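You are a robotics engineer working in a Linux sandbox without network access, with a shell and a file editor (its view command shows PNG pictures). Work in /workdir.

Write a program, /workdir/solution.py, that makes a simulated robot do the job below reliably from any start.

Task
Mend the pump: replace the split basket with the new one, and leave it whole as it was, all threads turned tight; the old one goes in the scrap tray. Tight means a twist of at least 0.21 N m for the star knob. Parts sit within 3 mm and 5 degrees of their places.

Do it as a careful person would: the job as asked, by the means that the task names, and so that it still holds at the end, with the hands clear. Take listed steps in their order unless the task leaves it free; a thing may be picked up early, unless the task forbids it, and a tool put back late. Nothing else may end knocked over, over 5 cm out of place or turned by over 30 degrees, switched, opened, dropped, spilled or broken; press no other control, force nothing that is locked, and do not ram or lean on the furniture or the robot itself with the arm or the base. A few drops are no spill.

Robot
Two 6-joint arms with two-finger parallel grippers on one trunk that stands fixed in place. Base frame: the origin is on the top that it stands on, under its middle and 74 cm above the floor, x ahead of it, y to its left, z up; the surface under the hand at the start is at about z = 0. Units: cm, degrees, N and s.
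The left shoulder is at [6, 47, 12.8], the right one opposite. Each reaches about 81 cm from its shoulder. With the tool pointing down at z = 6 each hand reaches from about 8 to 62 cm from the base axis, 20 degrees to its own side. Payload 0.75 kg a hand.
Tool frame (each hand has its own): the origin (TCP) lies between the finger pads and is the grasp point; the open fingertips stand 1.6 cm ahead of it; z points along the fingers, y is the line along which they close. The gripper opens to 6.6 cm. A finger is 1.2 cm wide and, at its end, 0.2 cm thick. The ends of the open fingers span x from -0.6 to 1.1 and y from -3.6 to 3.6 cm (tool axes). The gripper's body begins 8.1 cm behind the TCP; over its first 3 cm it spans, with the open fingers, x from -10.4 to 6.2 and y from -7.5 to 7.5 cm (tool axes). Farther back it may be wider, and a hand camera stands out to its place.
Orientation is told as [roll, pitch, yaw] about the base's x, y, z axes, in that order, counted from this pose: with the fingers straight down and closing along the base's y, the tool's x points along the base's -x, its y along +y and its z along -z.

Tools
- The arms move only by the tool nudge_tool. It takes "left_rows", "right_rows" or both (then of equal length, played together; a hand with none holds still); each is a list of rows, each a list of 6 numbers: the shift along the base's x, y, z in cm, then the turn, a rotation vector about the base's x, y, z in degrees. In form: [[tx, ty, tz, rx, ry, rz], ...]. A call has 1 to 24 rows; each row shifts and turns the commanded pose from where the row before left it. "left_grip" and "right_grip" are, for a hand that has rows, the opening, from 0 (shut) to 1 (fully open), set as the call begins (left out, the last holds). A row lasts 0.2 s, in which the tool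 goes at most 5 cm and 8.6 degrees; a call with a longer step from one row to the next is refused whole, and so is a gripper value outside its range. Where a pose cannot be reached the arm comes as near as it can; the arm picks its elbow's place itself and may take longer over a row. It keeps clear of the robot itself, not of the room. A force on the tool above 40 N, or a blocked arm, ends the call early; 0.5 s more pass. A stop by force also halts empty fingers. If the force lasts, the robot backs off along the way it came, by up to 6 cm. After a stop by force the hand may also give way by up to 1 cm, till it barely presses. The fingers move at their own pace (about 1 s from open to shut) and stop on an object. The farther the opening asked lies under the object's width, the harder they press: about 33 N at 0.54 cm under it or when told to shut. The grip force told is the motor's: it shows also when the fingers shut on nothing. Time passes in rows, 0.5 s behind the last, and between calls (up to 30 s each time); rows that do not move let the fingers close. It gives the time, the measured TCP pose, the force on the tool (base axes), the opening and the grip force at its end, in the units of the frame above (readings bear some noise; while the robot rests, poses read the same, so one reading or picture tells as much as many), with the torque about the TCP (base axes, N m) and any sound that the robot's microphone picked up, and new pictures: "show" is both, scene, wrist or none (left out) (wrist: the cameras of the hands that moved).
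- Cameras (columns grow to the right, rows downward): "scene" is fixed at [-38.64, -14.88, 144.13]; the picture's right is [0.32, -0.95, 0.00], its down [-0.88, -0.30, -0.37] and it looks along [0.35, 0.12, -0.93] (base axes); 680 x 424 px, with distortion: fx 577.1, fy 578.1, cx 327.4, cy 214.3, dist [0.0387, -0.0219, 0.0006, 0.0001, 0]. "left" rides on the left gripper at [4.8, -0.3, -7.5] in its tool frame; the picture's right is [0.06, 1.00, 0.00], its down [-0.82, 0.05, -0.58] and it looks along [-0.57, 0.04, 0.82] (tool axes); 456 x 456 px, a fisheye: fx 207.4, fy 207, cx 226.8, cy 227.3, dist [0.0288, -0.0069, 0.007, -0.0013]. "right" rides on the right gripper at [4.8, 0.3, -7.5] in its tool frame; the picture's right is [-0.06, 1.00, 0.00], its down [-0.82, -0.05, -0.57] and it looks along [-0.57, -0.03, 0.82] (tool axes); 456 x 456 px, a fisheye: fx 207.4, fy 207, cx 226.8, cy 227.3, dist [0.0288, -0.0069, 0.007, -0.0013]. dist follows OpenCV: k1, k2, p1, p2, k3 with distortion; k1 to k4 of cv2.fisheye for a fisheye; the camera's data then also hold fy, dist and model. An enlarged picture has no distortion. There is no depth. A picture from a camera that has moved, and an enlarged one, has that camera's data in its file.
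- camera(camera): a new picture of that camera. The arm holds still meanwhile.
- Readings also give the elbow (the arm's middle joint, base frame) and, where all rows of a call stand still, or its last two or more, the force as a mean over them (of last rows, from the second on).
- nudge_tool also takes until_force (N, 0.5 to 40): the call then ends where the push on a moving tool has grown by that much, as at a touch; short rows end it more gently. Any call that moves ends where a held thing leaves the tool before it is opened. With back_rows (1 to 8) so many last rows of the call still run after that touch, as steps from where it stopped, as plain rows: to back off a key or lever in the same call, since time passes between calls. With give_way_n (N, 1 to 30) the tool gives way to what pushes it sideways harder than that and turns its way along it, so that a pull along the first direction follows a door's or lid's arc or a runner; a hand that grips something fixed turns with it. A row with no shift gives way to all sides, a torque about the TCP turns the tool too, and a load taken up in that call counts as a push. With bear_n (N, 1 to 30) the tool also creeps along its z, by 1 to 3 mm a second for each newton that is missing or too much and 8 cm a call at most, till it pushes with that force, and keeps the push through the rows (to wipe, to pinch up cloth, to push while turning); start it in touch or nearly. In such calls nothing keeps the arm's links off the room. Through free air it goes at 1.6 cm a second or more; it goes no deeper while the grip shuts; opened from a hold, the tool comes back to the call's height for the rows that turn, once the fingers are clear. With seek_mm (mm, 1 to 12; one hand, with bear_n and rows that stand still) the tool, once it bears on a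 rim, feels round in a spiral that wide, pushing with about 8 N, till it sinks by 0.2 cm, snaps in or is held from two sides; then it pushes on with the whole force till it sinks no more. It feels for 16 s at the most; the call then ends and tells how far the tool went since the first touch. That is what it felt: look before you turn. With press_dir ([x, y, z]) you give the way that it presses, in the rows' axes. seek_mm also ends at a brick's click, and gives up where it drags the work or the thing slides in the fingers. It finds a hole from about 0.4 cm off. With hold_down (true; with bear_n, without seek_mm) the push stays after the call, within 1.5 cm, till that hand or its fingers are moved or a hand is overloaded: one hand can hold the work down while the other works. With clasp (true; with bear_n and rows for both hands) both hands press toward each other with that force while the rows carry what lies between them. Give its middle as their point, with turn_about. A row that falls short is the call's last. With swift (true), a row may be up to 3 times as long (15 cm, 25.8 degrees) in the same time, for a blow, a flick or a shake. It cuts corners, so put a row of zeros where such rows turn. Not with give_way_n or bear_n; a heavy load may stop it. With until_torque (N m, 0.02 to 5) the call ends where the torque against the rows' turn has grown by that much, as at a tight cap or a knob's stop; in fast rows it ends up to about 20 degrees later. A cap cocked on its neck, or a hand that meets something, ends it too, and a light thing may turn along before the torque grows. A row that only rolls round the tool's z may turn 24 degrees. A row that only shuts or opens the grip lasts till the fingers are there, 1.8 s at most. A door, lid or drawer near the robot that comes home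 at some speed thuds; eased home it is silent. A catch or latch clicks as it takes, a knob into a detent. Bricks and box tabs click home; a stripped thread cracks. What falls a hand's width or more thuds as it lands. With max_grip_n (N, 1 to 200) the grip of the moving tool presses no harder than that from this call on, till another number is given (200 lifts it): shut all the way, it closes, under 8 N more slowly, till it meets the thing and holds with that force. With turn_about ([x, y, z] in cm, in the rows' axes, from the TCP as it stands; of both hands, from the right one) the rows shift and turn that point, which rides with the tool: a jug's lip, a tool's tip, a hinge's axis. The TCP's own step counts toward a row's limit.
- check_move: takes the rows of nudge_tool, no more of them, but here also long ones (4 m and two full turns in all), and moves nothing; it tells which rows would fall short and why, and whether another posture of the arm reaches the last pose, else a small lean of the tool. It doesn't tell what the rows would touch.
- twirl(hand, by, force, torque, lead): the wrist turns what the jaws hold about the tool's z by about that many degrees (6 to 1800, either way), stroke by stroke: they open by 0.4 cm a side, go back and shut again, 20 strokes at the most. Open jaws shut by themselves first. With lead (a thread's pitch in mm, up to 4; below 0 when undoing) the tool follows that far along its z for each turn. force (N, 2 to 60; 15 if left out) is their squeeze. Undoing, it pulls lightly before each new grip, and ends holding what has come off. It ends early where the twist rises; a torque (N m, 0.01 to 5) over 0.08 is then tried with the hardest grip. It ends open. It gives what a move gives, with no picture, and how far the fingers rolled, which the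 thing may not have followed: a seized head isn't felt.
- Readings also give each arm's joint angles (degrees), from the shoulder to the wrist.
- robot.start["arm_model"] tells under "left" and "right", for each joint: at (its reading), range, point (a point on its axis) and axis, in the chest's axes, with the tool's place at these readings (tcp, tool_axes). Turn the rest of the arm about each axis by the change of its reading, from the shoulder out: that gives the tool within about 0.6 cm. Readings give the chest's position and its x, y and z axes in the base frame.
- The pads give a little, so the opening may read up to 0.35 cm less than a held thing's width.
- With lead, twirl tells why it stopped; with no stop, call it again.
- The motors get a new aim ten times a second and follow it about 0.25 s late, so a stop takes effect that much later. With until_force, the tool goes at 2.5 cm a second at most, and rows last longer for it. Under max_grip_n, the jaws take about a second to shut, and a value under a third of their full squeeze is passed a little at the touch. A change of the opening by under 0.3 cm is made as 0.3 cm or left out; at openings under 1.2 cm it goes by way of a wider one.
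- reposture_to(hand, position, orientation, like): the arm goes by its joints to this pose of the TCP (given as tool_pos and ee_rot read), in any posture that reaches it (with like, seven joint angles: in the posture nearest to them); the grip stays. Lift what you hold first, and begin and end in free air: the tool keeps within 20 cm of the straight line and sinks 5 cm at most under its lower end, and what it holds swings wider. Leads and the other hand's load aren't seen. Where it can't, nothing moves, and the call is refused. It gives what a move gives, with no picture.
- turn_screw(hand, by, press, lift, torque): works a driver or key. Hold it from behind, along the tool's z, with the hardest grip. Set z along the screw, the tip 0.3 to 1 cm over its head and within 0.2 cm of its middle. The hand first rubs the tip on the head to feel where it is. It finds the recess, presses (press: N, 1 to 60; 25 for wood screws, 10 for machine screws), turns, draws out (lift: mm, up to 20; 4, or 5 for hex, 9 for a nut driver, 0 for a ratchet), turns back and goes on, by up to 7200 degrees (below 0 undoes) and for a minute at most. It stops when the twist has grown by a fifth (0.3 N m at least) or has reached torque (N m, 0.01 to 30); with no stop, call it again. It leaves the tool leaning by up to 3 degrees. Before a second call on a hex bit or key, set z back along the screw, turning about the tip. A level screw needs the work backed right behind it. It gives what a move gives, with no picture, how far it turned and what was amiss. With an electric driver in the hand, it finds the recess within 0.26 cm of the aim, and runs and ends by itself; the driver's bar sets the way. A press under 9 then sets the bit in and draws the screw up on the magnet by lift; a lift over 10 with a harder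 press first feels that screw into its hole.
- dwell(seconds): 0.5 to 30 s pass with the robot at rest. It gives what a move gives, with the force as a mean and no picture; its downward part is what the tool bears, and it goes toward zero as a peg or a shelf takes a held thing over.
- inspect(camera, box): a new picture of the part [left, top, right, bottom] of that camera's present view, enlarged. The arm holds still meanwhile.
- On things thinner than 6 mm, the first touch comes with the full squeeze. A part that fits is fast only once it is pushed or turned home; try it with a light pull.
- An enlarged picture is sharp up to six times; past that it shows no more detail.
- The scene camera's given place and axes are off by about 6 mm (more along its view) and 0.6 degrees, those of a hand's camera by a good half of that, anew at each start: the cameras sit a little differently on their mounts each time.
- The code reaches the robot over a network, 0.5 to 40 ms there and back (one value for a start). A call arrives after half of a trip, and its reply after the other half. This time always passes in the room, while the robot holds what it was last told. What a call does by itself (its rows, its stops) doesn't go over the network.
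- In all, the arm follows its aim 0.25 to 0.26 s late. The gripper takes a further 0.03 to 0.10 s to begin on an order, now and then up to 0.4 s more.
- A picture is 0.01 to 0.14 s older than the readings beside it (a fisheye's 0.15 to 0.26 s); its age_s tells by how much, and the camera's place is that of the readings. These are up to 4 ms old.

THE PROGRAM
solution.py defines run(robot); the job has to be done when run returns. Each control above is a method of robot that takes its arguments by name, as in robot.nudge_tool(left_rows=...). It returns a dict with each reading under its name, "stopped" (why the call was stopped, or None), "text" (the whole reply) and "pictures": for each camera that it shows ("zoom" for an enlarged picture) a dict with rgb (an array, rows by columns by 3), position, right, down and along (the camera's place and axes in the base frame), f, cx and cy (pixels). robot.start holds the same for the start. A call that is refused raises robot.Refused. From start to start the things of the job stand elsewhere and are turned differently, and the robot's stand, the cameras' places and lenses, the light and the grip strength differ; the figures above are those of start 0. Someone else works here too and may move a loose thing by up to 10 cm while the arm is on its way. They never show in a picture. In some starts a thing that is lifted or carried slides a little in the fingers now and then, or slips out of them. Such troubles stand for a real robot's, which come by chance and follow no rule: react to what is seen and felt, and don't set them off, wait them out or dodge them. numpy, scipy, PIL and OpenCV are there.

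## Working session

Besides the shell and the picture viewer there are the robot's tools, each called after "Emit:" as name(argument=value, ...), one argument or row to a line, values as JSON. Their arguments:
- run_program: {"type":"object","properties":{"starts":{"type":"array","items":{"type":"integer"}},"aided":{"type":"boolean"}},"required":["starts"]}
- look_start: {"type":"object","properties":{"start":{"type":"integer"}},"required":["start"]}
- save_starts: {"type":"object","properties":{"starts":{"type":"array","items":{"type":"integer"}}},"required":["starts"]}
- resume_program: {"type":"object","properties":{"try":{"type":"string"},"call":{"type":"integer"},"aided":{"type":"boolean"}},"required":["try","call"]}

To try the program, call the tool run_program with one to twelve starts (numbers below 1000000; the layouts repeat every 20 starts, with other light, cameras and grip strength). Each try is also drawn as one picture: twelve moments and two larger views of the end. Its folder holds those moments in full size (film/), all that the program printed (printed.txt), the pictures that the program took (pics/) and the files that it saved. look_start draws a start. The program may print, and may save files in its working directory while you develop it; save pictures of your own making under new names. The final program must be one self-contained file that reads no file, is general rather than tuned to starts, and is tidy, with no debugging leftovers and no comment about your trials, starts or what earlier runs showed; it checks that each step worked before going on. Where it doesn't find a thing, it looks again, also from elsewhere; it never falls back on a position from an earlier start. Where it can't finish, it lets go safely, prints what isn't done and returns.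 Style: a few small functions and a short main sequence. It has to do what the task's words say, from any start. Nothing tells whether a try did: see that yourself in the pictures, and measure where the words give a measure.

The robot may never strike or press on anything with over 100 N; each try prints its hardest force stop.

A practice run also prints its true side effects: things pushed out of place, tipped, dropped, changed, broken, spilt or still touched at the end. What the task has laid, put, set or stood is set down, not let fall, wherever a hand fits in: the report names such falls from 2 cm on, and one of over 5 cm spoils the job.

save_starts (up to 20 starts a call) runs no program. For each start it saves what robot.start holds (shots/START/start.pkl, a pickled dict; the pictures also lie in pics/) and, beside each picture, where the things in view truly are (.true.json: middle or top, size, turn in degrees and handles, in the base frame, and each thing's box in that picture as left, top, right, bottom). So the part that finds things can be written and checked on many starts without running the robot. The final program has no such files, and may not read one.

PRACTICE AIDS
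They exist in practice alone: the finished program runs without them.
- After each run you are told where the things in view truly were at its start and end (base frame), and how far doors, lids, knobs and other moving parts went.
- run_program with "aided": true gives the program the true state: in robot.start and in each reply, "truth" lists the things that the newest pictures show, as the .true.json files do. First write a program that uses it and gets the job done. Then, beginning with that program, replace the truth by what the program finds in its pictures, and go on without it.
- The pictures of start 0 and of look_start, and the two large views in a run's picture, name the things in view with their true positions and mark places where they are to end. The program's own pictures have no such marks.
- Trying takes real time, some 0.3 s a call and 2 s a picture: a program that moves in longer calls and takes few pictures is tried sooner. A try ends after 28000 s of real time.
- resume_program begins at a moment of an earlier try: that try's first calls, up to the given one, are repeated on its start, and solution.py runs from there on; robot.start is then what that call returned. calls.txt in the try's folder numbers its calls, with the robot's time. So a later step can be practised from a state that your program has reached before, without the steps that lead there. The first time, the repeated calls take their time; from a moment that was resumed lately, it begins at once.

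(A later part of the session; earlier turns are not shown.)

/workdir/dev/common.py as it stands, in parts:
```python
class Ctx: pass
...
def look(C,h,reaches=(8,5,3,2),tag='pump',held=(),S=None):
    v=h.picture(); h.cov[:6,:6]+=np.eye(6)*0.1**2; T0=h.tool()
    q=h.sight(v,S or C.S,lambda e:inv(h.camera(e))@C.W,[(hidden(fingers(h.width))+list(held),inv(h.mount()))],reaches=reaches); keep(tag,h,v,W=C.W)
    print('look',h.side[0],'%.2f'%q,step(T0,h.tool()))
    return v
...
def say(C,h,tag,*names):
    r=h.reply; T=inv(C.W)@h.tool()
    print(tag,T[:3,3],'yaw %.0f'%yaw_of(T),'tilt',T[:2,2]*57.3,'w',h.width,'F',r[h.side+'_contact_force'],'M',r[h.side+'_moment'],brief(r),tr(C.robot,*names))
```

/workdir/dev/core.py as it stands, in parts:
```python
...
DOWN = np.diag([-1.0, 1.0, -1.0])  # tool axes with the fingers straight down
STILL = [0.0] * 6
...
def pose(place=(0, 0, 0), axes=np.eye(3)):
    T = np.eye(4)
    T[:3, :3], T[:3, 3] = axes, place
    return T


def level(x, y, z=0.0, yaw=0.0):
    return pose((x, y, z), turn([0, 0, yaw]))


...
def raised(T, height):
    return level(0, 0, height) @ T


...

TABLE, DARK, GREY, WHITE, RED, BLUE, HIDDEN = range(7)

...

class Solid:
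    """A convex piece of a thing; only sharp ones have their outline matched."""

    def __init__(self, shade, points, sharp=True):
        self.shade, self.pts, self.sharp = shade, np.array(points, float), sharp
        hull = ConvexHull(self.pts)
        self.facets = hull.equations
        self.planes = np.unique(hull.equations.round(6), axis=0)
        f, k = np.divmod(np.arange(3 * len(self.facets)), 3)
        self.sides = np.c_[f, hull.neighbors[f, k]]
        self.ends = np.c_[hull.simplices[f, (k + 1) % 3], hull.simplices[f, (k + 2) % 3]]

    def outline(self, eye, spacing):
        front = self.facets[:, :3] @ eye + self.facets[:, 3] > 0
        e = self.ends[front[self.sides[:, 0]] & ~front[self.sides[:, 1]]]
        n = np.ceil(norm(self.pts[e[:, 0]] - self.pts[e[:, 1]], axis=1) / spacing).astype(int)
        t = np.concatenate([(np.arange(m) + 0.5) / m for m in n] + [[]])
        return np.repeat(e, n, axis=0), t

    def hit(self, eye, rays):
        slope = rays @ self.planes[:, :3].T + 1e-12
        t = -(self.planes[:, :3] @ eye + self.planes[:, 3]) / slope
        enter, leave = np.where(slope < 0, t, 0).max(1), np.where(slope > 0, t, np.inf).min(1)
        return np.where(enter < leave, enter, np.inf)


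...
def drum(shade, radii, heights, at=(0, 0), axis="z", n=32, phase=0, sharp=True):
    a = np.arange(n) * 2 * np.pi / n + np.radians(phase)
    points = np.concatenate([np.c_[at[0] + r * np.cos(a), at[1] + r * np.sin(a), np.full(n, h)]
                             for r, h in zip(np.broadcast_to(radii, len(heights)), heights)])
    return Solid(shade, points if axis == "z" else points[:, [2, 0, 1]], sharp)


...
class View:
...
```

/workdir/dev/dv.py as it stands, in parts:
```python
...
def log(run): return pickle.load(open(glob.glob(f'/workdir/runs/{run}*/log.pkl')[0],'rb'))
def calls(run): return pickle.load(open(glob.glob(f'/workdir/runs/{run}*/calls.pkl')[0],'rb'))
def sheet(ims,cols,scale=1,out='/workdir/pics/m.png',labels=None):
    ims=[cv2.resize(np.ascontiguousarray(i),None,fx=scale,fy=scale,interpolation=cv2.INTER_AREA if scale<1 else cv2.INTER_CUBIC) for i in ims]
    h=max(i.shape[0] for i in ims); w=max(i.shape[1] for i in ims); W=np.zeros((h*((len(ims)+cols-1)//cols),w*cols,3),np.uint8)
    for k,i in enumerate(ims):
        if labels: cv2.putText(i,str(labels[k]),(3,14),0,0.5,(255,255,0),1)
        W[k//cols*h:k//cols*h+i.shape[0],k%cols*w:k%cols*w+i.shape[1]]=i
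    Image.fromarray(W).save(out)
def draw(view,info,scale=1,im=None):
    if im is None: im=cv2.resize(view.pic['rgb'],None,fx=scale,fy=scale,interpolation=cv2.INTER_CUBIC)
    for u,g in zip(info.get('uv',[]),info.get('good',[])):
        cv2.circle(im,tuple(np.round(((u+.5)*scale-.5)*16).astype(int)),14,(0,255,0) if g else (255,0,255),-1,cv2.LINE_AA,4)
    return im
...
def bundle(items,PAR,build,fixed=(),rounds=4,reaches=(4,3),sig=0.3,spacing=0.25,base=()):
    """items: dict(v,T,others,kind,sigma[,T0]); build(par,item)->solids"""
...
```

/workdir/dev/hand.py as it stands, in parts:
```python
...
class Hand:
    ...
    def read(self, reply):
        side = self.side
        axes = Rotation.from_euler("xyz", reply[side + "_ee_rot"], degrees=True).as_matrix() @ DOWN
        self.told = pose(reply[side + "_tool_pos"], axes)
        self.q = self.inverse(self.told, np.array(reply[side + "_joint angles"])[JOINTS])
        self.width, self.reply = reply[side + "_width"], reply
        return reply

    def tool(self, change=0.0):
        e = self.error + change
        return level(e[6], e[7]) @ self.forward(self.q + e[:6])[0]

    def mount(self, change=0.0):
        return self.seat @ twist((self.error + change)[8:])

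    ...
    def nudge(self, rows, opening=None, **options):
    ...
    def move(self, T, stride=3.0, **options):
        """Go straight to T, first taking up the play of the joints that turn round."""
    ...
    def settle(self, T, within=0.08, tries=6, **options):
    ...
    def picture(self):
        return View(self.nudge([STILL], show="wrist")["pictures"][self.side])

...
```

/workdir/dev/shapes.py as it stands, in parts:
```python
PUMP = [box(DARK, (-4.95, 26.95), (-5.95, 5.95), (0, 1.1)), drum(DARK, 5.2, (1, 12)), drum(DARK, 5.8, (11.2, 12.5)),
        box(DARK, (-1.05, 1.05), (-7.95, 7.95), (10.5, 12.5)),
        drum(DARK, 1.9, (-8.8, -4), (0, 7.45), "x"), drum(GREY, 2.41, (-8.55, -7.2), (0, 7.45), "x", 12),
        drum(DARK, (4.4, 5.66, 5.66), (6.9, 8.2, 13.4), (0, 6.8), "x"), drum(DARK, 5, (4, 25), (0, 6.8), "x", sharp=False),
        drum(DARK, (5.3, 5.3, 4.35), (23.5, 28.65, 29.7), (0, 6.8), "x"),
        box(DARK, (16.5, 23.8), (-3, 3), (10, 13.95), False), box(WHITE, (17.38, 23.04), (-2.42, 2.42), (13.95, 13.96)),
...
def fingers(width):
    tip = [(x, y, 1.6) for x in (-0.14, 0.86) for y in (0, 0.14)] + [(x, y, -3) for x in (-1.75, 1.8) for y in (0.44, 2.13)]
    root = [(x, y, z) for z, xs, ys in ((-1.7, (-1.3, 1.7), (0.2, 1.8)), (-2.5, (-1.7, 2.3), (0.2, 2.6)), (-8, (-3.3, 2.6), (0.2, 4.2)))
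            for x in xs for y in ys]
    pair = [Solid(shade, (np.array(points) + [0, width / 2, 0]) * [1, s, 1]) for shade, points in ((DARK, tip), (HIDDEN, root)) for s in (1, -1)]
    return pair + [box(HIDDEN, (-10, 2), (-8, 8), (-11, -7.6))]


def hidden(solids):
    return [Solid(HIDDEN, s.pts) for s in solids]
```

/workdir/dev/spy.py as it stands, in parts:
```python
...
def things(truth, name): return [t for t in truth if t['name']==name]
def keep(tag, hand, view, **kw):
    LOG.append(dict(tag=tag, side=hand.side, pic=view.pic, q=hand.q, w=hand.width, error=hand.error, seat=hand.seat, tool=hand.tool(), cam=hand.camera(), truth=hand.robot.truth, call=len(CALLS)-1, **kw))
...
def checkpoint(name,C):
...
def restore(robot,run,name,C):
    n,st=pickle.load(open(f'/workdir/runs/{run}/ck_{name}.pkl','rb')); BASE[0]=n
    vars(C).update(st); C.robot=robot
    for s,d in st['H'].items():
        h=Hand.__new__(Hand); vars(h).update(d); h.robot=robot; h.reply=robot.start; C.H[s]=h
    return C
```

```bash
cd /workdir; cut -c1-230 runs/015_start1/printed.txt | head -36
```

```text
look l 0.97 [-0.45 -0.73  0.28 -1.41 -4.13  0.2 ]
fingers 0.9662921348314607 [ 0.31  0.2  -0.15 -0.11  0.1   0.  ]
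look l 0.95 [ 0.02  0.02 -0.02  0.07  0.09 -0.01]
fingers 0.9727272727272728 [ 0.31  0.19 -0.16 -0.18  0.11 -0.01]
look l 0.94 [ 0.02 -0.04  0.04  0.02  0.05  0.05]
free 11 [ 0.1   6.72 18.36] yaw 60 tilt [-0.1  -0.15] w 2.81 F [-0.7, 4.6, -4.0] M [-0.04, -0.06, -0.13] time_s: 129.6 [([16.1, 5.6, 16.4], -90.0, 0), ([16.0, -7.8, 15.1], -90.0, 0)]
over [-12.99  24.06   5.25] yaw 0 tilt [-0.02 -0.08] w 2.81 F [-0.6, -0.2, -6.1] M [-0.08, -0.06, 0.02] time_s: 137.0 [([2.6, 22.8, 3.3], -150.0, 0), ([16.0, -7.8, 15.1], -90.0, 0)]
down [-12.91  24.11   3.72] yaw 1 tilt [-0.06 -0.07] w 2.81 F [-0.2, 0.3, 9.6] M [0.19, -0.08, 0.05] time_s: 137.7 [([2.7, 22.8, 1.8], -150.0, 0), ([16.0, -7.8, 15.1], -90.0, 0)]
open [-12.9   24.11   3.59] yaw 0 tilt [-0.07  0.03] w 5.02 F [-1.1, -1.2, 2.9] M [0.1, 0.02, 0.04] time_s: 138.7 [([2.7, 22.8, 1.8], -150.0, 0), ([16.0, -7.8, 15.1], -90.0, 0)]
up [-12.92  24.29   9.6 ] yaw 0 tilt [-0.17 -0.28] w 5.02 F [-2.2, 0.0, -5.7] M [-0.1, 0.01, 0.1] time_s: 140.5 [([2.7, 22.8, 1.8], -150.0, 0), ([16.0, -7.8, 15.1], -90.0, 0)]
look r 0.96 [ 0.8  -0.46 -0.42 -0.69  1.7  -0.11]
fingers 0.8133333333333334 [ 0.41  0.2   0.32 -0.    0.15  0.01]
look r 0.96 [-0.16  0.07  0.22 -0.03  0.26  0.06]
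fingers 1.0 [ 0.24  0.07  0.83 -0.14  0.06 -0.01]
look r 0.94 [-0.01  0.01  0.01  0.04  0.07  0.01]
free 12 [ 0.05 -6.69 18.45] yaw 119 tilt [0.3  0.06] w 2.81 F [-0.8, -1.8, -4.8] M [0.08, -0.09, -0.06] time_s: 277.6 [([2.7, 22.8, 1.8], -150.0, 0), ([16.0, -7.7, 16.4], 89.0, 0)]
over [-11.12 -18.95   5.27] yaw 0 tilt [-0.4   0.07] w 2.81 F [0.3, -6.0, 0.8] M [-0.13, 0.01, -0.07] time_s: 286.1 [([2.7, 22.8, 1.8], -150.0, 0), ([4.8, -19.9, 3.2], -31.0, 1)]
down [-10.94 -18.89   3.87] yaw 0 tilt [0.16 0.07] w 2.81 F [0.9, 0.6, 11.0] M [-0.17, -0.04, 0.03] time_s: 286.8 [([2.7, 22.8, 1.8], -150.0, 0), ([5.0, -19.9, 1.8], -30.0, 0)]
open [-10.94 -18.97   3.69] yaw 0 tilt [0.18 0.27] w 5.02 F [0.9, 1.0, 3.0] M [-0.09, 0.03, 0.05] time_s: 287.8 [([2.7, 22.8, 1.8], -150.0, 0), ([5.0, -19.9, 1.8], -30.0, 0)]
up [-10.99 -19.03   9.75] yaw 0 tilt [0.15 0.46] w 5.02 F [0.4, 0.4, -3.1] M [-0.04, 0.06, 0.01] time_s: 289.6 [([2.7, 22.8, 1.8], -150.0, 0), ([5.0, -19.9, 1.8], -30.0, 0)]
CHECKPOINT knobs 238
look r 0.89 [-0.04  0.02  0.03 -0.    0.1   0.04]
look r 0.94 [-0.03  0.06  0.05  0.07 -0.04  0.06]
grip [ 0.08 -0.07 17.02] yaw -0 tilt [-0.09 -0.04] w 1.31 F [-1.7, -2.7, 0.3] M [0.17, -0.2, 0.13] time_s: 311.4 [([16.0, -1.1, 14.4], -90.0, 0)]
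lift [ 0.03 -0.07 17.54] yaw -0 tilt [-0.09 -0.04] w 1.31 F [0.6, 5.1, -3.1] M [0.02, -0.06, 0.09] time_s: 313.0 [([16.0, -1.1, 14.9], -90.0, 0)]
lift [-0.   -0.09 17.88] yaw -0 tilt [-0.18  0.06] w 1.31 F [0.1, 3.7, -7.9] M [0.28, -0.06, 0.04] time_s: 313.7 [([15.9, -1.1, 15.3], -90.0, 0)]
lift [-0.02 -0.09 18.56] yaw -0 tilt [-0.29  0.06] w 1.31 F [-0.9, 0.5, -6.5] M [0.28, -0.06, 0.05] time_s: 314.4 [([15.9, -1.1, 15.9], -90.0, 0)]
lift [-0.01 -0.14 19.34] yaw -0 tilt [-0.29 -0.04] w 1.31 F [-0.2, -3.5, -5.2] M [0.1, 0.05, 0.06] time_s: 315.2 [([15.9, -1.2, 16.8], -90.0, 0)]
lift [-0.01 -0.17 20.12] yaw -0 tilt [-0.28 -0.04] w 1.31 F [-2.7, -12.2, -5.7] M [0.06, 0.06, 0.08] time_s: 315.9 [([15.9, -1.2, 17.5], -90.0, 0)]
down [ 22.08 -21.15   5.45] yaw 0 tilt [-0.01 -0.03] w 1.31 F [0.4, 2.3, 2.2] M [0.03, 0.11, -0.14] time_s: 324.3 [([38.0, -22.1, 2.7], -90.0, 0)]
up [ 22.03 -21.29  12.25] yaw 0 tilt [-0.11 -0.32] w 3.51 F [-1.6, 0.5, -5.8] M [0.01, -0.13, -0.04] time_s: 327.3 [([38.0, -22.1, 2.6], -90.0, 0)]
CHECKPOINT open 276
look r 0.95 [ 0.04 -0.05  0.   -0.1   0.01 -0.07]
look r 0.96 [-0.01 -0.03  0.04 -0.01 -0.01 -0.01]
look r 0.90 [-0.    0.01 -0.01 -0.02  0.02 -0.  ]
look r 0.88 [-0.01  0.01 -0.    0.    0.02 -0.02]
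```

```bash
cd /workdir/dev; python3 - <<'EOF'
exec(open('dv.py').read())
L=log('015')
S=[l for l in L if l['tag'] in('open','z')]
sheet([l['pic']['rgb'] for l in S],3,1.1,labels=[l['tag'] for l in S])
S=[l for l in L if l['tag'] in('knob in hand','knob on table','lid on','lid in hand','lid on table')]
sheet([l['pic']['rgb'] for l in S],4,0.85,out='/workdir/pics/m2.png',labels=[l['tag'] for l in S])
EOF
```

```text
(no output)
```

View /workdir/pics/m.png

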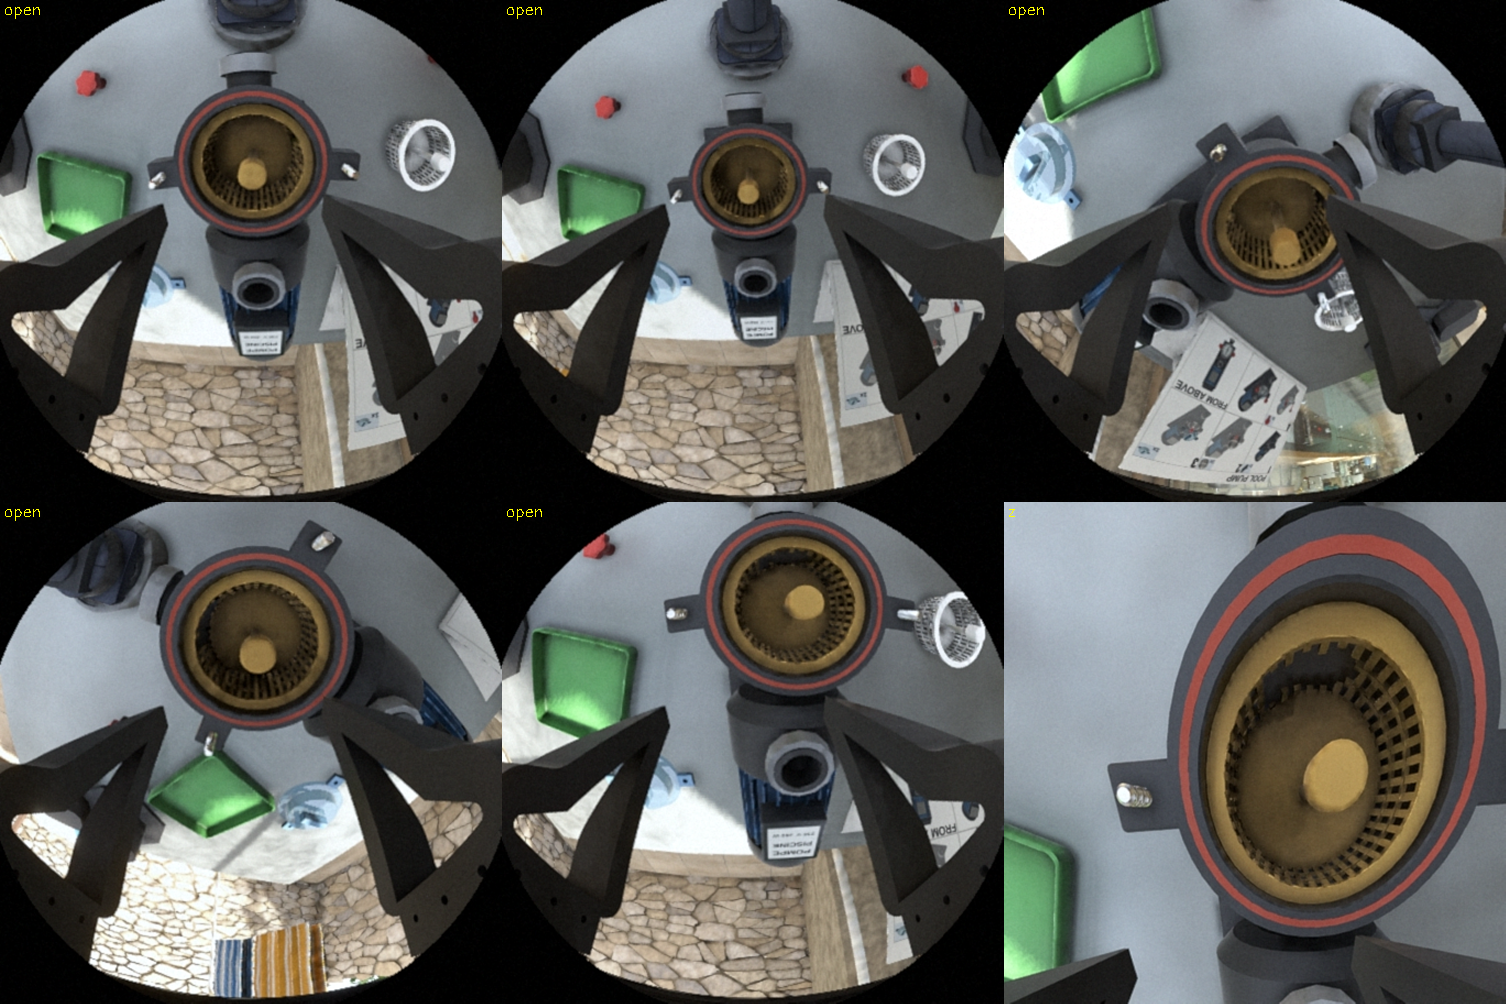

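View /workdir/pics/m2.png

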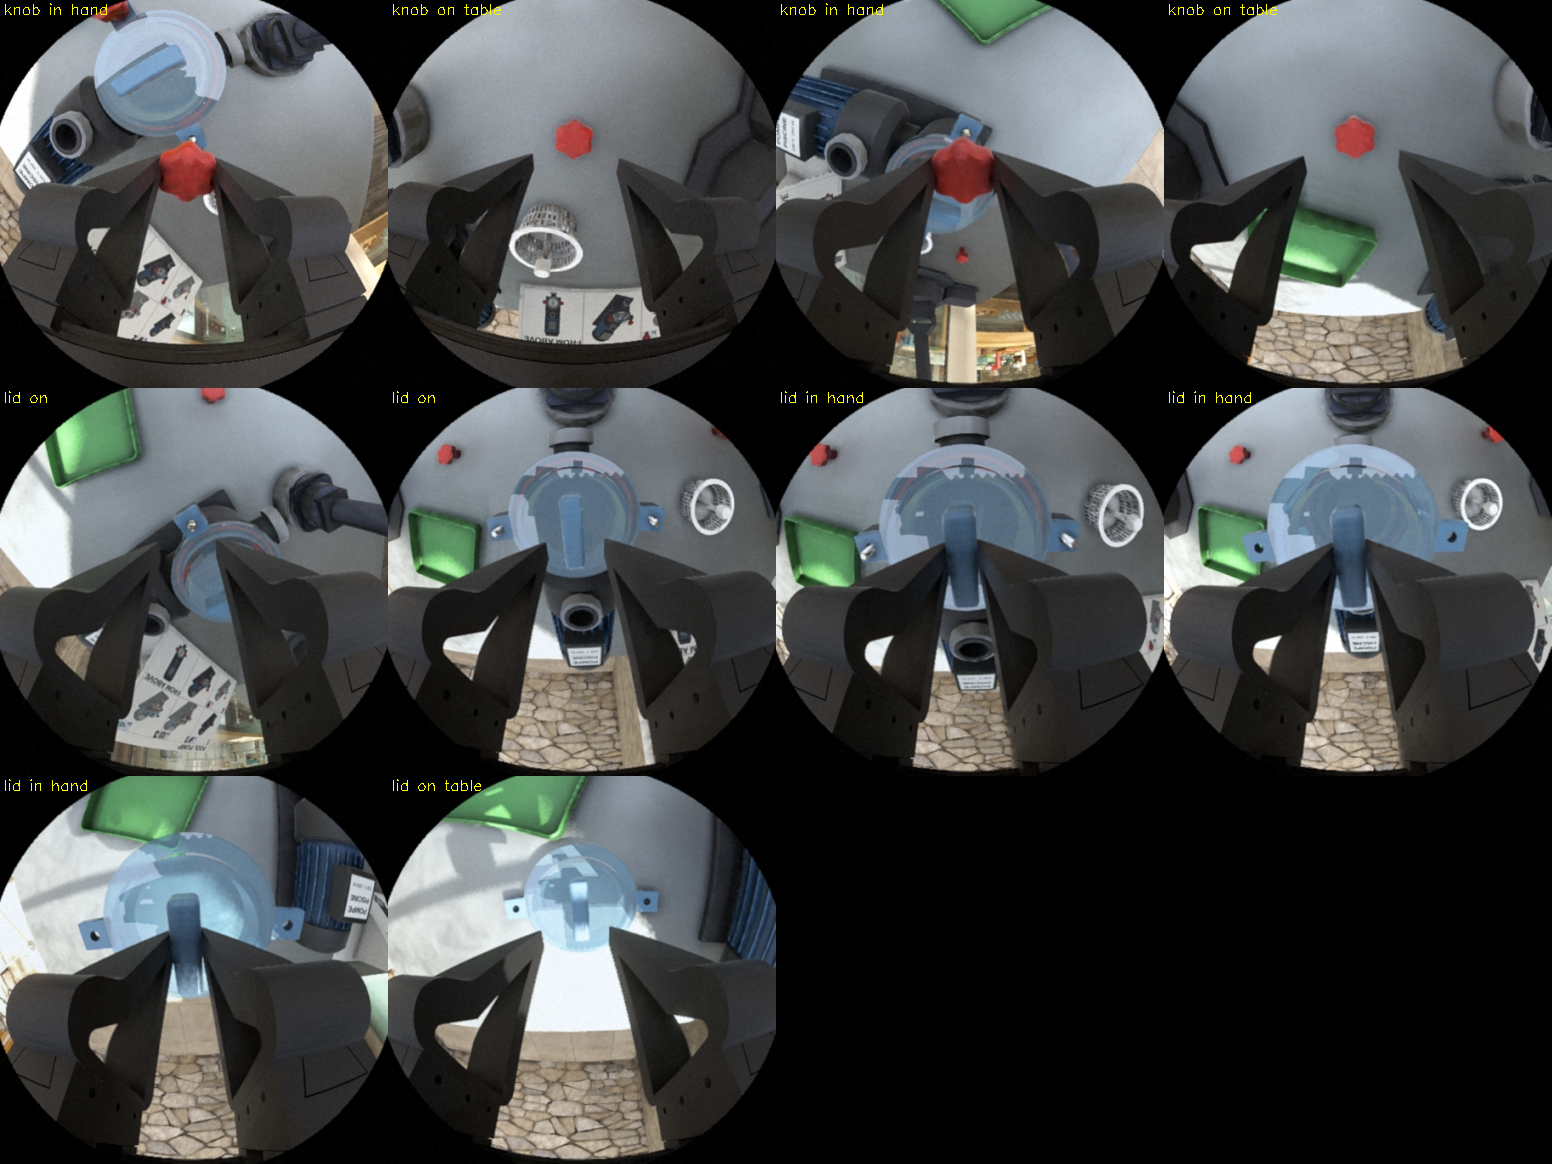

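```bash
cd /workdir/dev; python3 - <<'EOF'
s=open('core.py').read()
a=s.index("TABLE, DARK, GREY"); b=s.index("class Solid")
s=s[:a]+'''TABLE, DARK, GREY, WHITE, RED, BLUE, TAN, HIDDEN = range(8)


def contrast(outer, inner):
    """Colour weights whose sum rises from a patch of one shade to one of another."""
    blue = (0, 0, 1) if DARK in (outer, inner) else (-1, 0, 1)
    for shade, weights in ((RED, (1, -0.5, -0.5)), (TAN, (1, 0, -1)), (BLUE, blue)):
        if shade in (outer, inner):
            return np.array(weights) * (int(outer == shade) - int(inner == shade))
    if HIDDEN in (outer, inner):
        return np.zeros(3)
    light = {DARK: 0, TABLE: 1, GREY: 1, WHITE: 2}
    return np.ones(3) * np.sign(light[outer] - light[inner]) / 3


CONTRAST = np.array([[contrast(a, b) for b in range(8)] for a in range(8)])


'''+s[b:]
open('core.py','w').write(s)
EOF
cat > b1.py <<'EOF'
exec(open('dv.py').read())
L=log('015'); W=level(16,-1)
PAR=dict(ro=5.35,ri=5.05,sr=0.3,st=14.3,br=4.4,bz=11.7,pr=4.65)
def build(p,it):
    return PUMP+[drum(RED,p['ro'],(12.4,12.52),n=48),drum(DARK,p['ri'],(12.4,12.54),n=48)]+[drum(WHITE,p['sr'],(12.5,p['st']),(0,y),n=12) for y in (6.8,-6.8)]
items=[]
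for l in L:
    if l['tag'] in ('open','z'):
        v=View(l['pic']); cam=l['cam']
        if l['tag']=='z': cam=cam@inv(View(last['pic']).T)@v.T
        last=l
        items.append(dict(v=v,T=inv(cam)@W,others=[(hidden(fingers(l['w'])),inv(cam)@l['tool'])],sigma=(.3,.3,.3,1,1,1)))
PAR=bundle(items,PAR,build,fixed=('br','bz','pr'),rounds=5,reaches=(6,3),spacing=0.15)
sheet([draw(it['v'],it['info'],2)[:620,150:800] for it in items[:5]]+[draw(items[5]['v'],items[5]['info'],1.4)],3,0.8)
EOF
python3 b1.py
```

```text
r0 q 0.922 step 0.07; r1 q 0.943 step 0.03; r2 q 0.943 step 0.02; r3 q 0.943 step 0.00; r4 q 0.942 step 0.00; 
ro=5.36(2) ri=5.01(2) sr=0.30(3) st=14.42(26)
```

View /workdir/pics/m.png

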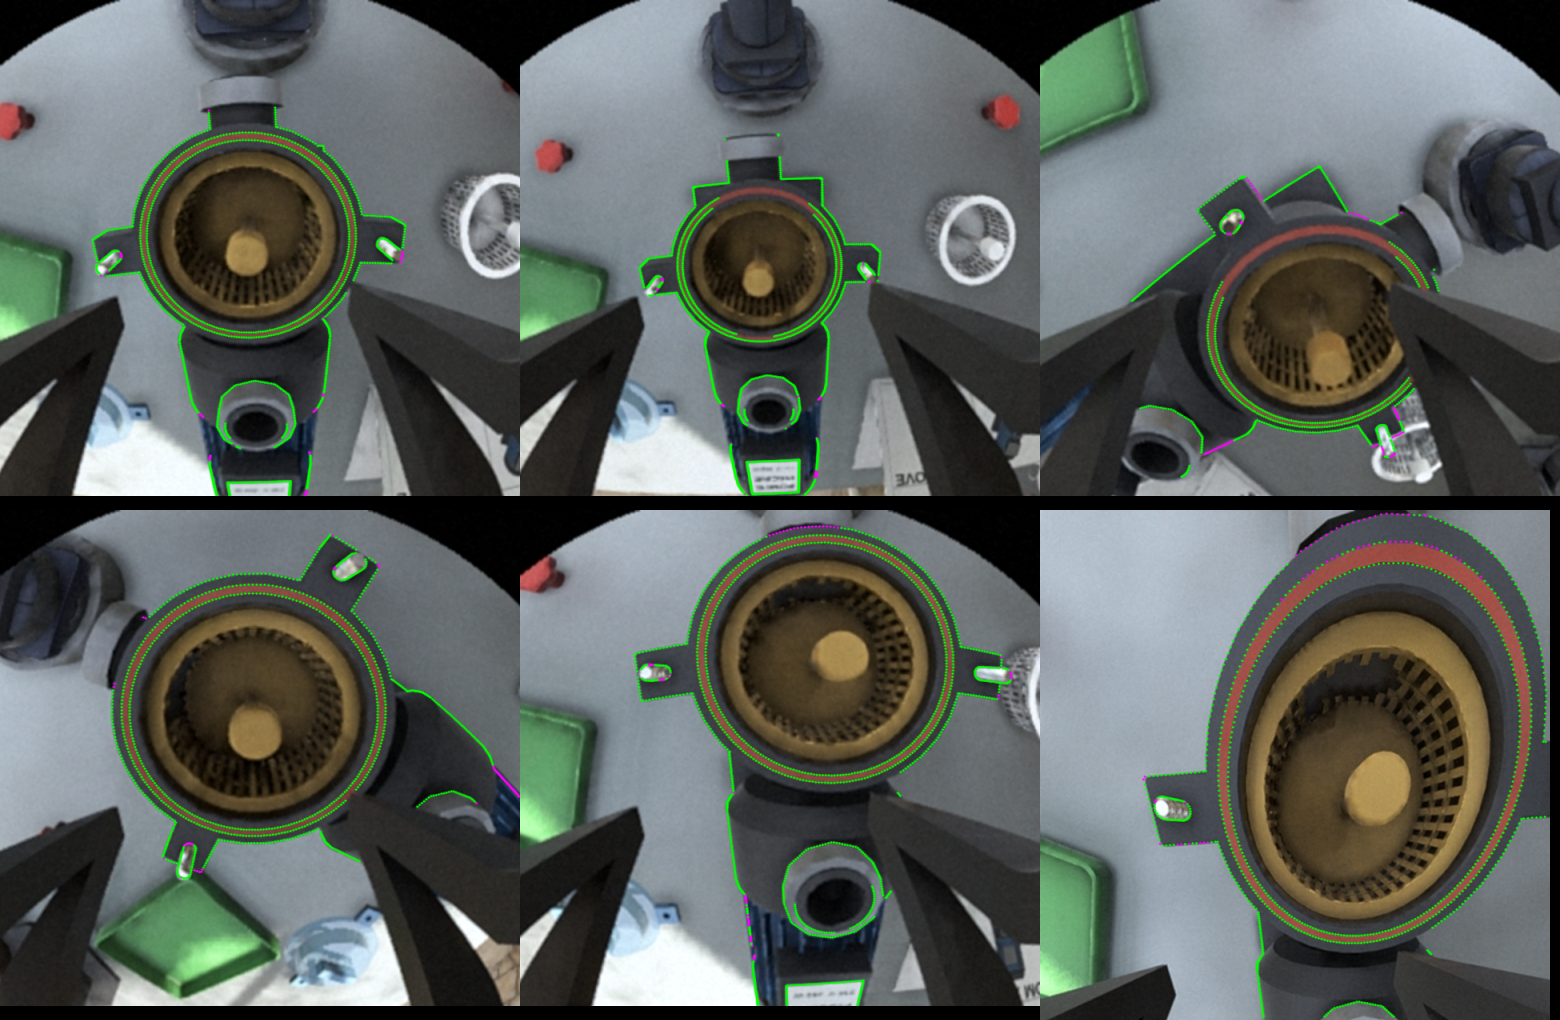

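```bash
cd /workdir/dev; cat >> shapes.py <<'EOF'
MOUTH = [drum(RED, 5.36, (12.4, 12.52), n=48), drum(DARK, 5.01, (12.4, 12.54), n=48),
         *[drum(WHITE, 0.3, (12.5, 14.45), (0, y), n=12) for y in (6.8, -6.8)]]
EOF
cat > e10.py <<'EOF'
def main(robot):
    C=restore(robot,'015_start1','open',Ctx()); W=C.W; L,R=C.H['left'],C.H['right']; C.S=PUMP+MOUTH
    h=R
    h.settle(W@pose((0,0,19),DOWN),opening=3.6); look(C,h,tag='old in pot')
    h.settle(W@pose((0,0,14.4),DOWN)); h.nudge([STILL],opening=0); say(C,h,'grip','split basket'); keep('old in hand',h,h.picture())
    for i in range(3): h.move(raised(h.tool(),1)); say(C,h,'lift','split basket')
    h.move(raised(h.tool(),5.5)); keep('old in hand',h,h.picture()); say(C,h,'lift','split basket')
    spot=(21.5,-28.4)
    h.move(pose((*spot,23),DOWN)); keep('old in hand',h,h.picture()); dz=h.tool()[2,3]-things(robot.truth,'split basket')[0]['foot_top_z'][0]+0.4
    h.settle(pose((*spot,dz+1.5),DOWN),within=0.15); h.move(pose((*spot,dz-0.3),DOWN)); say(C,h,'down','split basket')
    h.nudge([STILL],opening=4); h.move(raised(h.tool(),7)); keep('old in tray',h,h.picture()); say(C,h,'up','split basket')
    h.move(pose((26,-35,30),DOWN))
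    h=L; h.read(robot.dwell(seconds=0.5))
    h.move(pose((16,20,30),DOWN),opening=6.6); keep('new',h,h.picture())
    c=things(robot.truth,'new basket')[0]['centre']; B=level(c[0],c[1])
    for p,yaw in (((0,0,18),0),((3,3,15),-50),((-3,0,13),0),((0,0,12),0)):
        h.move(B@level(*p,yaw)@pose(axes=DOWN)); keep('new',h,h.picture())
    h.settle(B@pose((0,0,7.7),DOWN),opening=4); keep('new',h,h.picture()); h.nudge([STILL],opening=0); say(C,h,'grip','new basket'); keep('new in hand',h,h.picture())
    h.move(raised(h.tool(),15)); keep('new in hand',h,h.picture()); say(C,h,'lift','new basket')
    basket=[(hidden([drum(WHITE,(3.3,4.4),(0,5)),drum(WHITE,0.9,(5,8))]),inv(h.mount())@inv(pose((0,0,7.7),DOWN)))]
    h.settle(W@pose((0,0,22),DOWN),within=0.15); look(C,h,tag='new in hand',held=basket); say(C,h,'over','new basket')
    h.settle(W@pose((0,0,17),DOWN)); look(C,h,tag='new in hand',held=basket); say(C,h,'in','new basket')
    h.settle(W@pose((0,0,15.8),DOWN)); say(C,h,'in','new basket')
    for z in (15,14.5,14.2,14): h.move(W@pose((0,0,z),DOWN)); say(C,h,'in','new basket')
    h.nudge([STILL],opening=4); h.move(raised(h.tool(),6)); look(C,h,tag='new in pot'); say(C,h,'up','new basket')
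    h.move(pose((22,30,36),DOWN))
    h=R; h.read(robot.dwell(seconds=0.5))
    c=things(robot.truth,'strainer lid')[0]['centre']; B=level(c[0],c[1])
    for p,yaw in (((0,0,18),0),((3,-3,14),50),((0,0,11),0)):
        h.move(B@level(*p,yaw)@pose(axes=DOWN),opening=6.6); keep('lid on table',h,h.picture())
    h.settle(B@pose((0,0,5.35),DOWN),opening=3.5); h.nudge([STILL],opening=0); keep('lid in hand',h,h.picture())
    h.move(raised(h.tool(),17)); keep('lid in hand',h,h.picture())
    h.move(W@pose((0,0,22),DOWN)); keep('lid in hand',h,h.picture()); say(C,h,'over','strainer lid')
    checkpoint('lid',C)
EOF
cat core.py hand.py shapes.py spy.py common.py e10.py > ../solution.py; sed -n 274,278p ../runs/015_start1/calls.txt
```

```text
274 326.6 s nudge_tool
275 327.3 s nudge_tool
276 328.9 s nudge_tool
277 331.6 s nudge_tool
278 332.3 s nudge_tool
```

Emit:
resume_program(
  try="015_start1",
  call=276,
  aided=true,
)

```text
start 1: the program ran to its end; ended at 379 s after 46 calls; force stops 0; side effects: poolpump basket is still touched; picture: runs/016_start1/film.png
truly, at the start (base frame, cm): new basket middle [15.8, 19.9, 4.0], turned -2.0 degrees; strainer lid middle [16.0, -1.0, 14.4], turned -90.0 degrees; star knob middle [16.0, 5.8, 15.1], turned -90.0 degrees; star knob middle [16.0, -7.8, 15.1], turned -90.0 degrees; poolpump scrap top [21.5, -28.4, 0.4], turned -115.0 degrees; pool pump middle [26.4, -1.0, 7.3], turned -90.0 degrees; scrap tray middle [21.5, -28.4, 1.4], turned -115.0 degrees; pool pump leaflet middle [45.2, 32.8, 13.3], turned -91.0 degrees
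truly, at the end (base frame, cm): new basket middle [16.2, 2.2, 19.5], turned -1.0 degrees; strainer lid middle [38.0, -22.1, 2.6], turned -90.0 degrees; star knob middle [2.7, 22.8, 1.8], turned -150.0 degrees; star knob middle [5.0, -19.9, 1.8], turned -30.0 degrees; split basket middle [21.7, -28.3, 4.4], turned -90.0 degrees; poolpump scrap top [21.5, -28.4, 0.4], turned -115.0 degrees; pool pump middle [26.4, -1.0, 7.3], turned -90.0 degrees; scrap tray middle [21.5, -28.4, 1.4], turned -115.0 degrees
4  0.01 15.09] yaw 0 tilt [ 0.4  -0.35] w 1.61 F [0.3, -2.5, -4.8] M [0.05, -0.02, 0.1] time_s: 340.0 [([16.0, -1.0, 11.5], -90.0, 0)]
lift [ 0.03 -0.02 15.91] yaw 0 tilt [ 0.4  -0.65] w 1.61 F [0.3, -0.1, -4.5] M [0.07, -0.03, 0.05] time_s: 340.7 [([16.0, -1.0, 12.3], -90.0, 0)]
lift [ 0.02  0.01 16.96] yaw 0 tilt [ 0.39 -0.65] w 1.61 F [0.5, -0.3, -5.8] M [0.06, -0.04, 0.04] time_s: 341.5 [([16.0, -1.0, 13.3], -90.0, 0)]
lift [ 0.01  0.28 22.81] yaw 0 tilt [ 0.32 -0.16] w 1.61 F [-3.3, -13.7, -6.1] M [0.08, -0.06, -0.09] time_s: 343.1 [([15.9, -0.7, 19.2], -90.0, 0)]
down [  5.61 -27.38   8.02] yaw -0 tilt [-0.21  0.14] w 1.61 F [-1.4, 0.7, 16.8] M [-0.31, 0.3, 0.06] time_s: 349.4 [([21.7, -28.3, 4.4], -90.0, 0)]
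up [  5.7  -27.44  14.72] yaw -1 tilt [0.15 0.03] w 4.03 F [0.0, 0.1, -5.4] M [0.1, 0.01, -0.03] time_s: 352.4 [([21.7, -28.3, 4.4], -90.0, 0)]
grip [-0.21 20.96  7.55] yaw 0 tilt [-0.29  0.2 ] w 1.61 F [-1.3, -1.0, 4.3] M [0.19, -0.07, -0.03] time_s: 371.1 [([15.8, 19.8, 4.0], -2.0, 0)]
lift [-0.01 21.24 22.61] yaw 1 tilt [-0.13 -0.14] w 1.61 F [-1.5, 0.4, -5.5] M [-0.02, -0.06, -0.01] time_s: 374.3 [([16.0, 20.2, 19.1], -1.0, 0)]
Traceback (most recent call last):
  File "solution.py", line 402, in run
    try: main(Spy(robot))
         ~~~~^^^^^^^^^^^^
  File "solution.py", line 462, in main
    h.settle(W@pose((0,0,22),DOWN),within=0.15); look(C,h,tag='new in hand',held=basket); say(C,h,'over','new basket')
                                                 ~~~~^^^^^^^^^^^^^^^^^^^^^^^^^^^^^^^^^^^
  File "solution.py", line 431, in look
    q=h.sight(v,S or C.S,lambda e:inv(h.camera(e))@C.W,[(hidden(fingers(h.width))+list(held),inv(h.mount()))],reaches=reaches); keep(tag,h,v,W=C.W)
  File "solution.py", line 343, in sight
    T, cov, share = fit(view, solids, guess, spread, others, **options)
                    ~~~^^^^^^^^^^^^^^^^^^^^^^^^^^^^^^^^^^^^^^^^^^^^^^^^
  File "solution.py", line 210, in fit
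    X, uv, normal, weights, own = edges(view, solids, T, others, spacing)
                                  ~~~~~^^^^^^^^^^^^^^^^^^^^^^^^^^^^^^^^^^
  File "solution.py", line 184, in edges
    far, shade = cast([(solids, T), *others], np.concatenate([P + side * px for px in (-0.05, -2, 0.3, 2.5)]))
                 ~~~~^^^^^^^^^^^^^^^^^^^^^^^^^^^^^^^^^^^^^^^^^^^^^^^^^^^^^^^^^^^^^^^^^^^^^^^^^^^^^^^^^^^^^^^^^
  File "solution.py", line 165, in cast
    t = solid.hit(eye, local)
        ^^^^^^^^^
AttributeError: 'tuple' object has no attribute 'hit'
```

```bash
cd /workdir; ls runs | tail -2; cut -c1-200 runs/016*/printed.txt | head -12
```

```text
015_start1
016_start1
look r 0.93 [ 0.04 -0.06  0.   -0.1   0.02 -0.06]
grip [ 0.08 -0.03 14.33] yaw 0 tilt [ 0.51 -0.25] w 1.61 F [1.0, 2.0, 6.2] M [-0.09, 0.13, -0.03] time_s: 338.5 [([16.0, -1.0, 10.7], -90.0, 0)]
lift [ 0.04  0.01 15.09] yaw 0 tilt [ 0.4  -0.35] w 1.61 F [0.3, -2.5, -4.8] M [0.05, -0.02, 0.1] time_s: 340.0 [([16.0, -1.0, 11.5], -90.0, 0)]
lift [ 0.03 -0.02 15.91] yaw 0 tilt [ 0.4  -0.65] w 1.61 F [0.3, -0.1, -4.5] M [0.07, -0.03, 0.05] time_s: 340.7 [([16.0, -1.0, 12.3], -90.0, 0)]
lift [ 0.02  0.01 16.96] yaw 0 tilt [ 0.39 -0.65] w 1.61 F [0.5, -0.3, -5.8] M [0.06, -0.04, 0.04] time_s: 341.5 [([16.0, -1.0, 13.3], -90.0, 0)]
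lift [ 0.01  0.28 22.81] yaw 0 tilt [ 0.32 -0.16] w 1.61 F [-3.3, -13.7, -6.1] M [0.08, -0.06, -0.09] time_s: 343.1 [([15.9, -0.7, 19.2], -90.0, 0)]
down [  5.61 -27.38   8.02] yaw -0 tilt [-0.21  0.14] w 1.61 F [-1.4, 0.7, 16.8] M [-0.31, 0.3, 0.06] time_s: 349.4 [([21.7, -28.3, 4.4], -90.0, 0)]
up [  5.7  -27.44  14.72] yaw -1 tilt [0.15 0.03] w 4.03 F [0.0, 0.1, -5.4] M [0.1, 0.01, -0.03] time_s: 352.4 [([21.7, -28.3, 4.4], -90.0, 0)]
grip [-0.21 20.96  7.55] yaw 0 tilt [-0.29  0.2 ] w 1.61 F [-1.3, -1.0, 4.3] M [0.19, -0.07, -0.03] time_s: 371.1 [([15.8, 19.8, 4.0], -2.0, 0)]
lift [-0.01 21.24 22.61] yaw 1 tilt [-0.13 -0.14] w 1.61 F [-1.5, 0.4, -5.5] M [-0.02, -0.06, -0.01] time_s: 374.3 [([16.0, 20.2, 19.1], -1.0, 0)]
Traceback (most recent call last):
  File "solution.py", line 402, in run
```

```bash
cd /workdir/dev; python3 - <<'EOF'
exec(open('dv.py').read())
Cs=calls('016')
for n,kw,r in Cs[-8:]:
    print(n,len(kw.get('left_rows',[])),np.sum(kw.get('left_rows',[[0]]),0),r['left_tool_pos'],r['left_joint angles'],[l for l in r['text'].split('\n') if not l.startswith(('left_','right_','chest'))])
L=log('016')
sheet([l['pic']['rgb'] for l in L],4,0.85,labels=[l['tag'] for l in L])
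EOF
```

```text
nudge_tool 1 [0. 0. 0. 0. 0. 0.] [15.95, 20.86, 7.6] [66.7, -5.2, 0.0, 126.7, 3.9, 61.0, 67.0] ['time_s: 371.1', "left joints allow a turn about the tool's z of: [240.0, -100.0]"]
nudge_tool 1 [0. 0. 0. 0. 0. 0.] [15.95, 20.86, 7.6] [66.7, -5.2, 0.0, 126.7, 3.9, 61.0, 67.0] ['time_s: 371.8', "left joints allow a turn about the tool's z of: [240.0, -100.0]"]
nudge_tool 6 [-0.11 -0.15 15.94 -1.79 -0.26 -1.8 ] [15.99, 21.09, 22.56] [66.2, -14.0, 0.0, 105.7, 3.8, 90.5, 67.0] ['time_s: 373.5', "left joints allow a turn about the tool's z of: [240.0, -100.0]"]
nudge_tool 1 [0. 0. 0. 0. 0. 0.] [15.99, 21.08, 22.66] [66.2, -14.0, 0.0, 105.5, 3.8, 90.7, 67.0] ['time_s: 374.3', "left joints allow a turn about the tool's z of: [240.0, -100.0]"]
nudge_tool 8 [  0.65 -21.17  -1.45   1.85  -0.36  -1.74] [16.54, -0.26, 21.4] [76.3, 29.5, 0.0, 50.3, 2.9, 103.3, 75.7] ['time_s: 376.4', "left joints allow a turn about the tool's z of: [250.0, -90.0]"]
nudge_tool 1 [ 0.35  0.73  1.08 -1.31  0.7   1.  ] [16.78, -0.1, 21.78] [75.6, 29.1, 0.0, 50.2, 3.9, 103.5, 76.1] ['time_s: 377.2', "left joints allow a turn about the tool's z of: [250.0, -90.0]"]
nudge_tool 1 [-0.31  0.14  0.3  -0.49 -0.62 -1.27] [16.83, 0.16, 22.16] [75.5, 27.8, 0.0, 51.7, 3.6, 102.4, 75.6] ['time_s: 377.9', "left joints allow a turn about the tool's z of: [250.0, -100.0]"]
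nudge_tool 1 [0. 0. 0. 0. 0. 0.] [16.84, 0.17, 22.16] [75.5, 27.7, 0.0, 51.7, 3.5, 102.4, 75.5] ['time_s: 378.6', "left joints allow a turn about the tool's z of: [250.0, -100.0]"]
```

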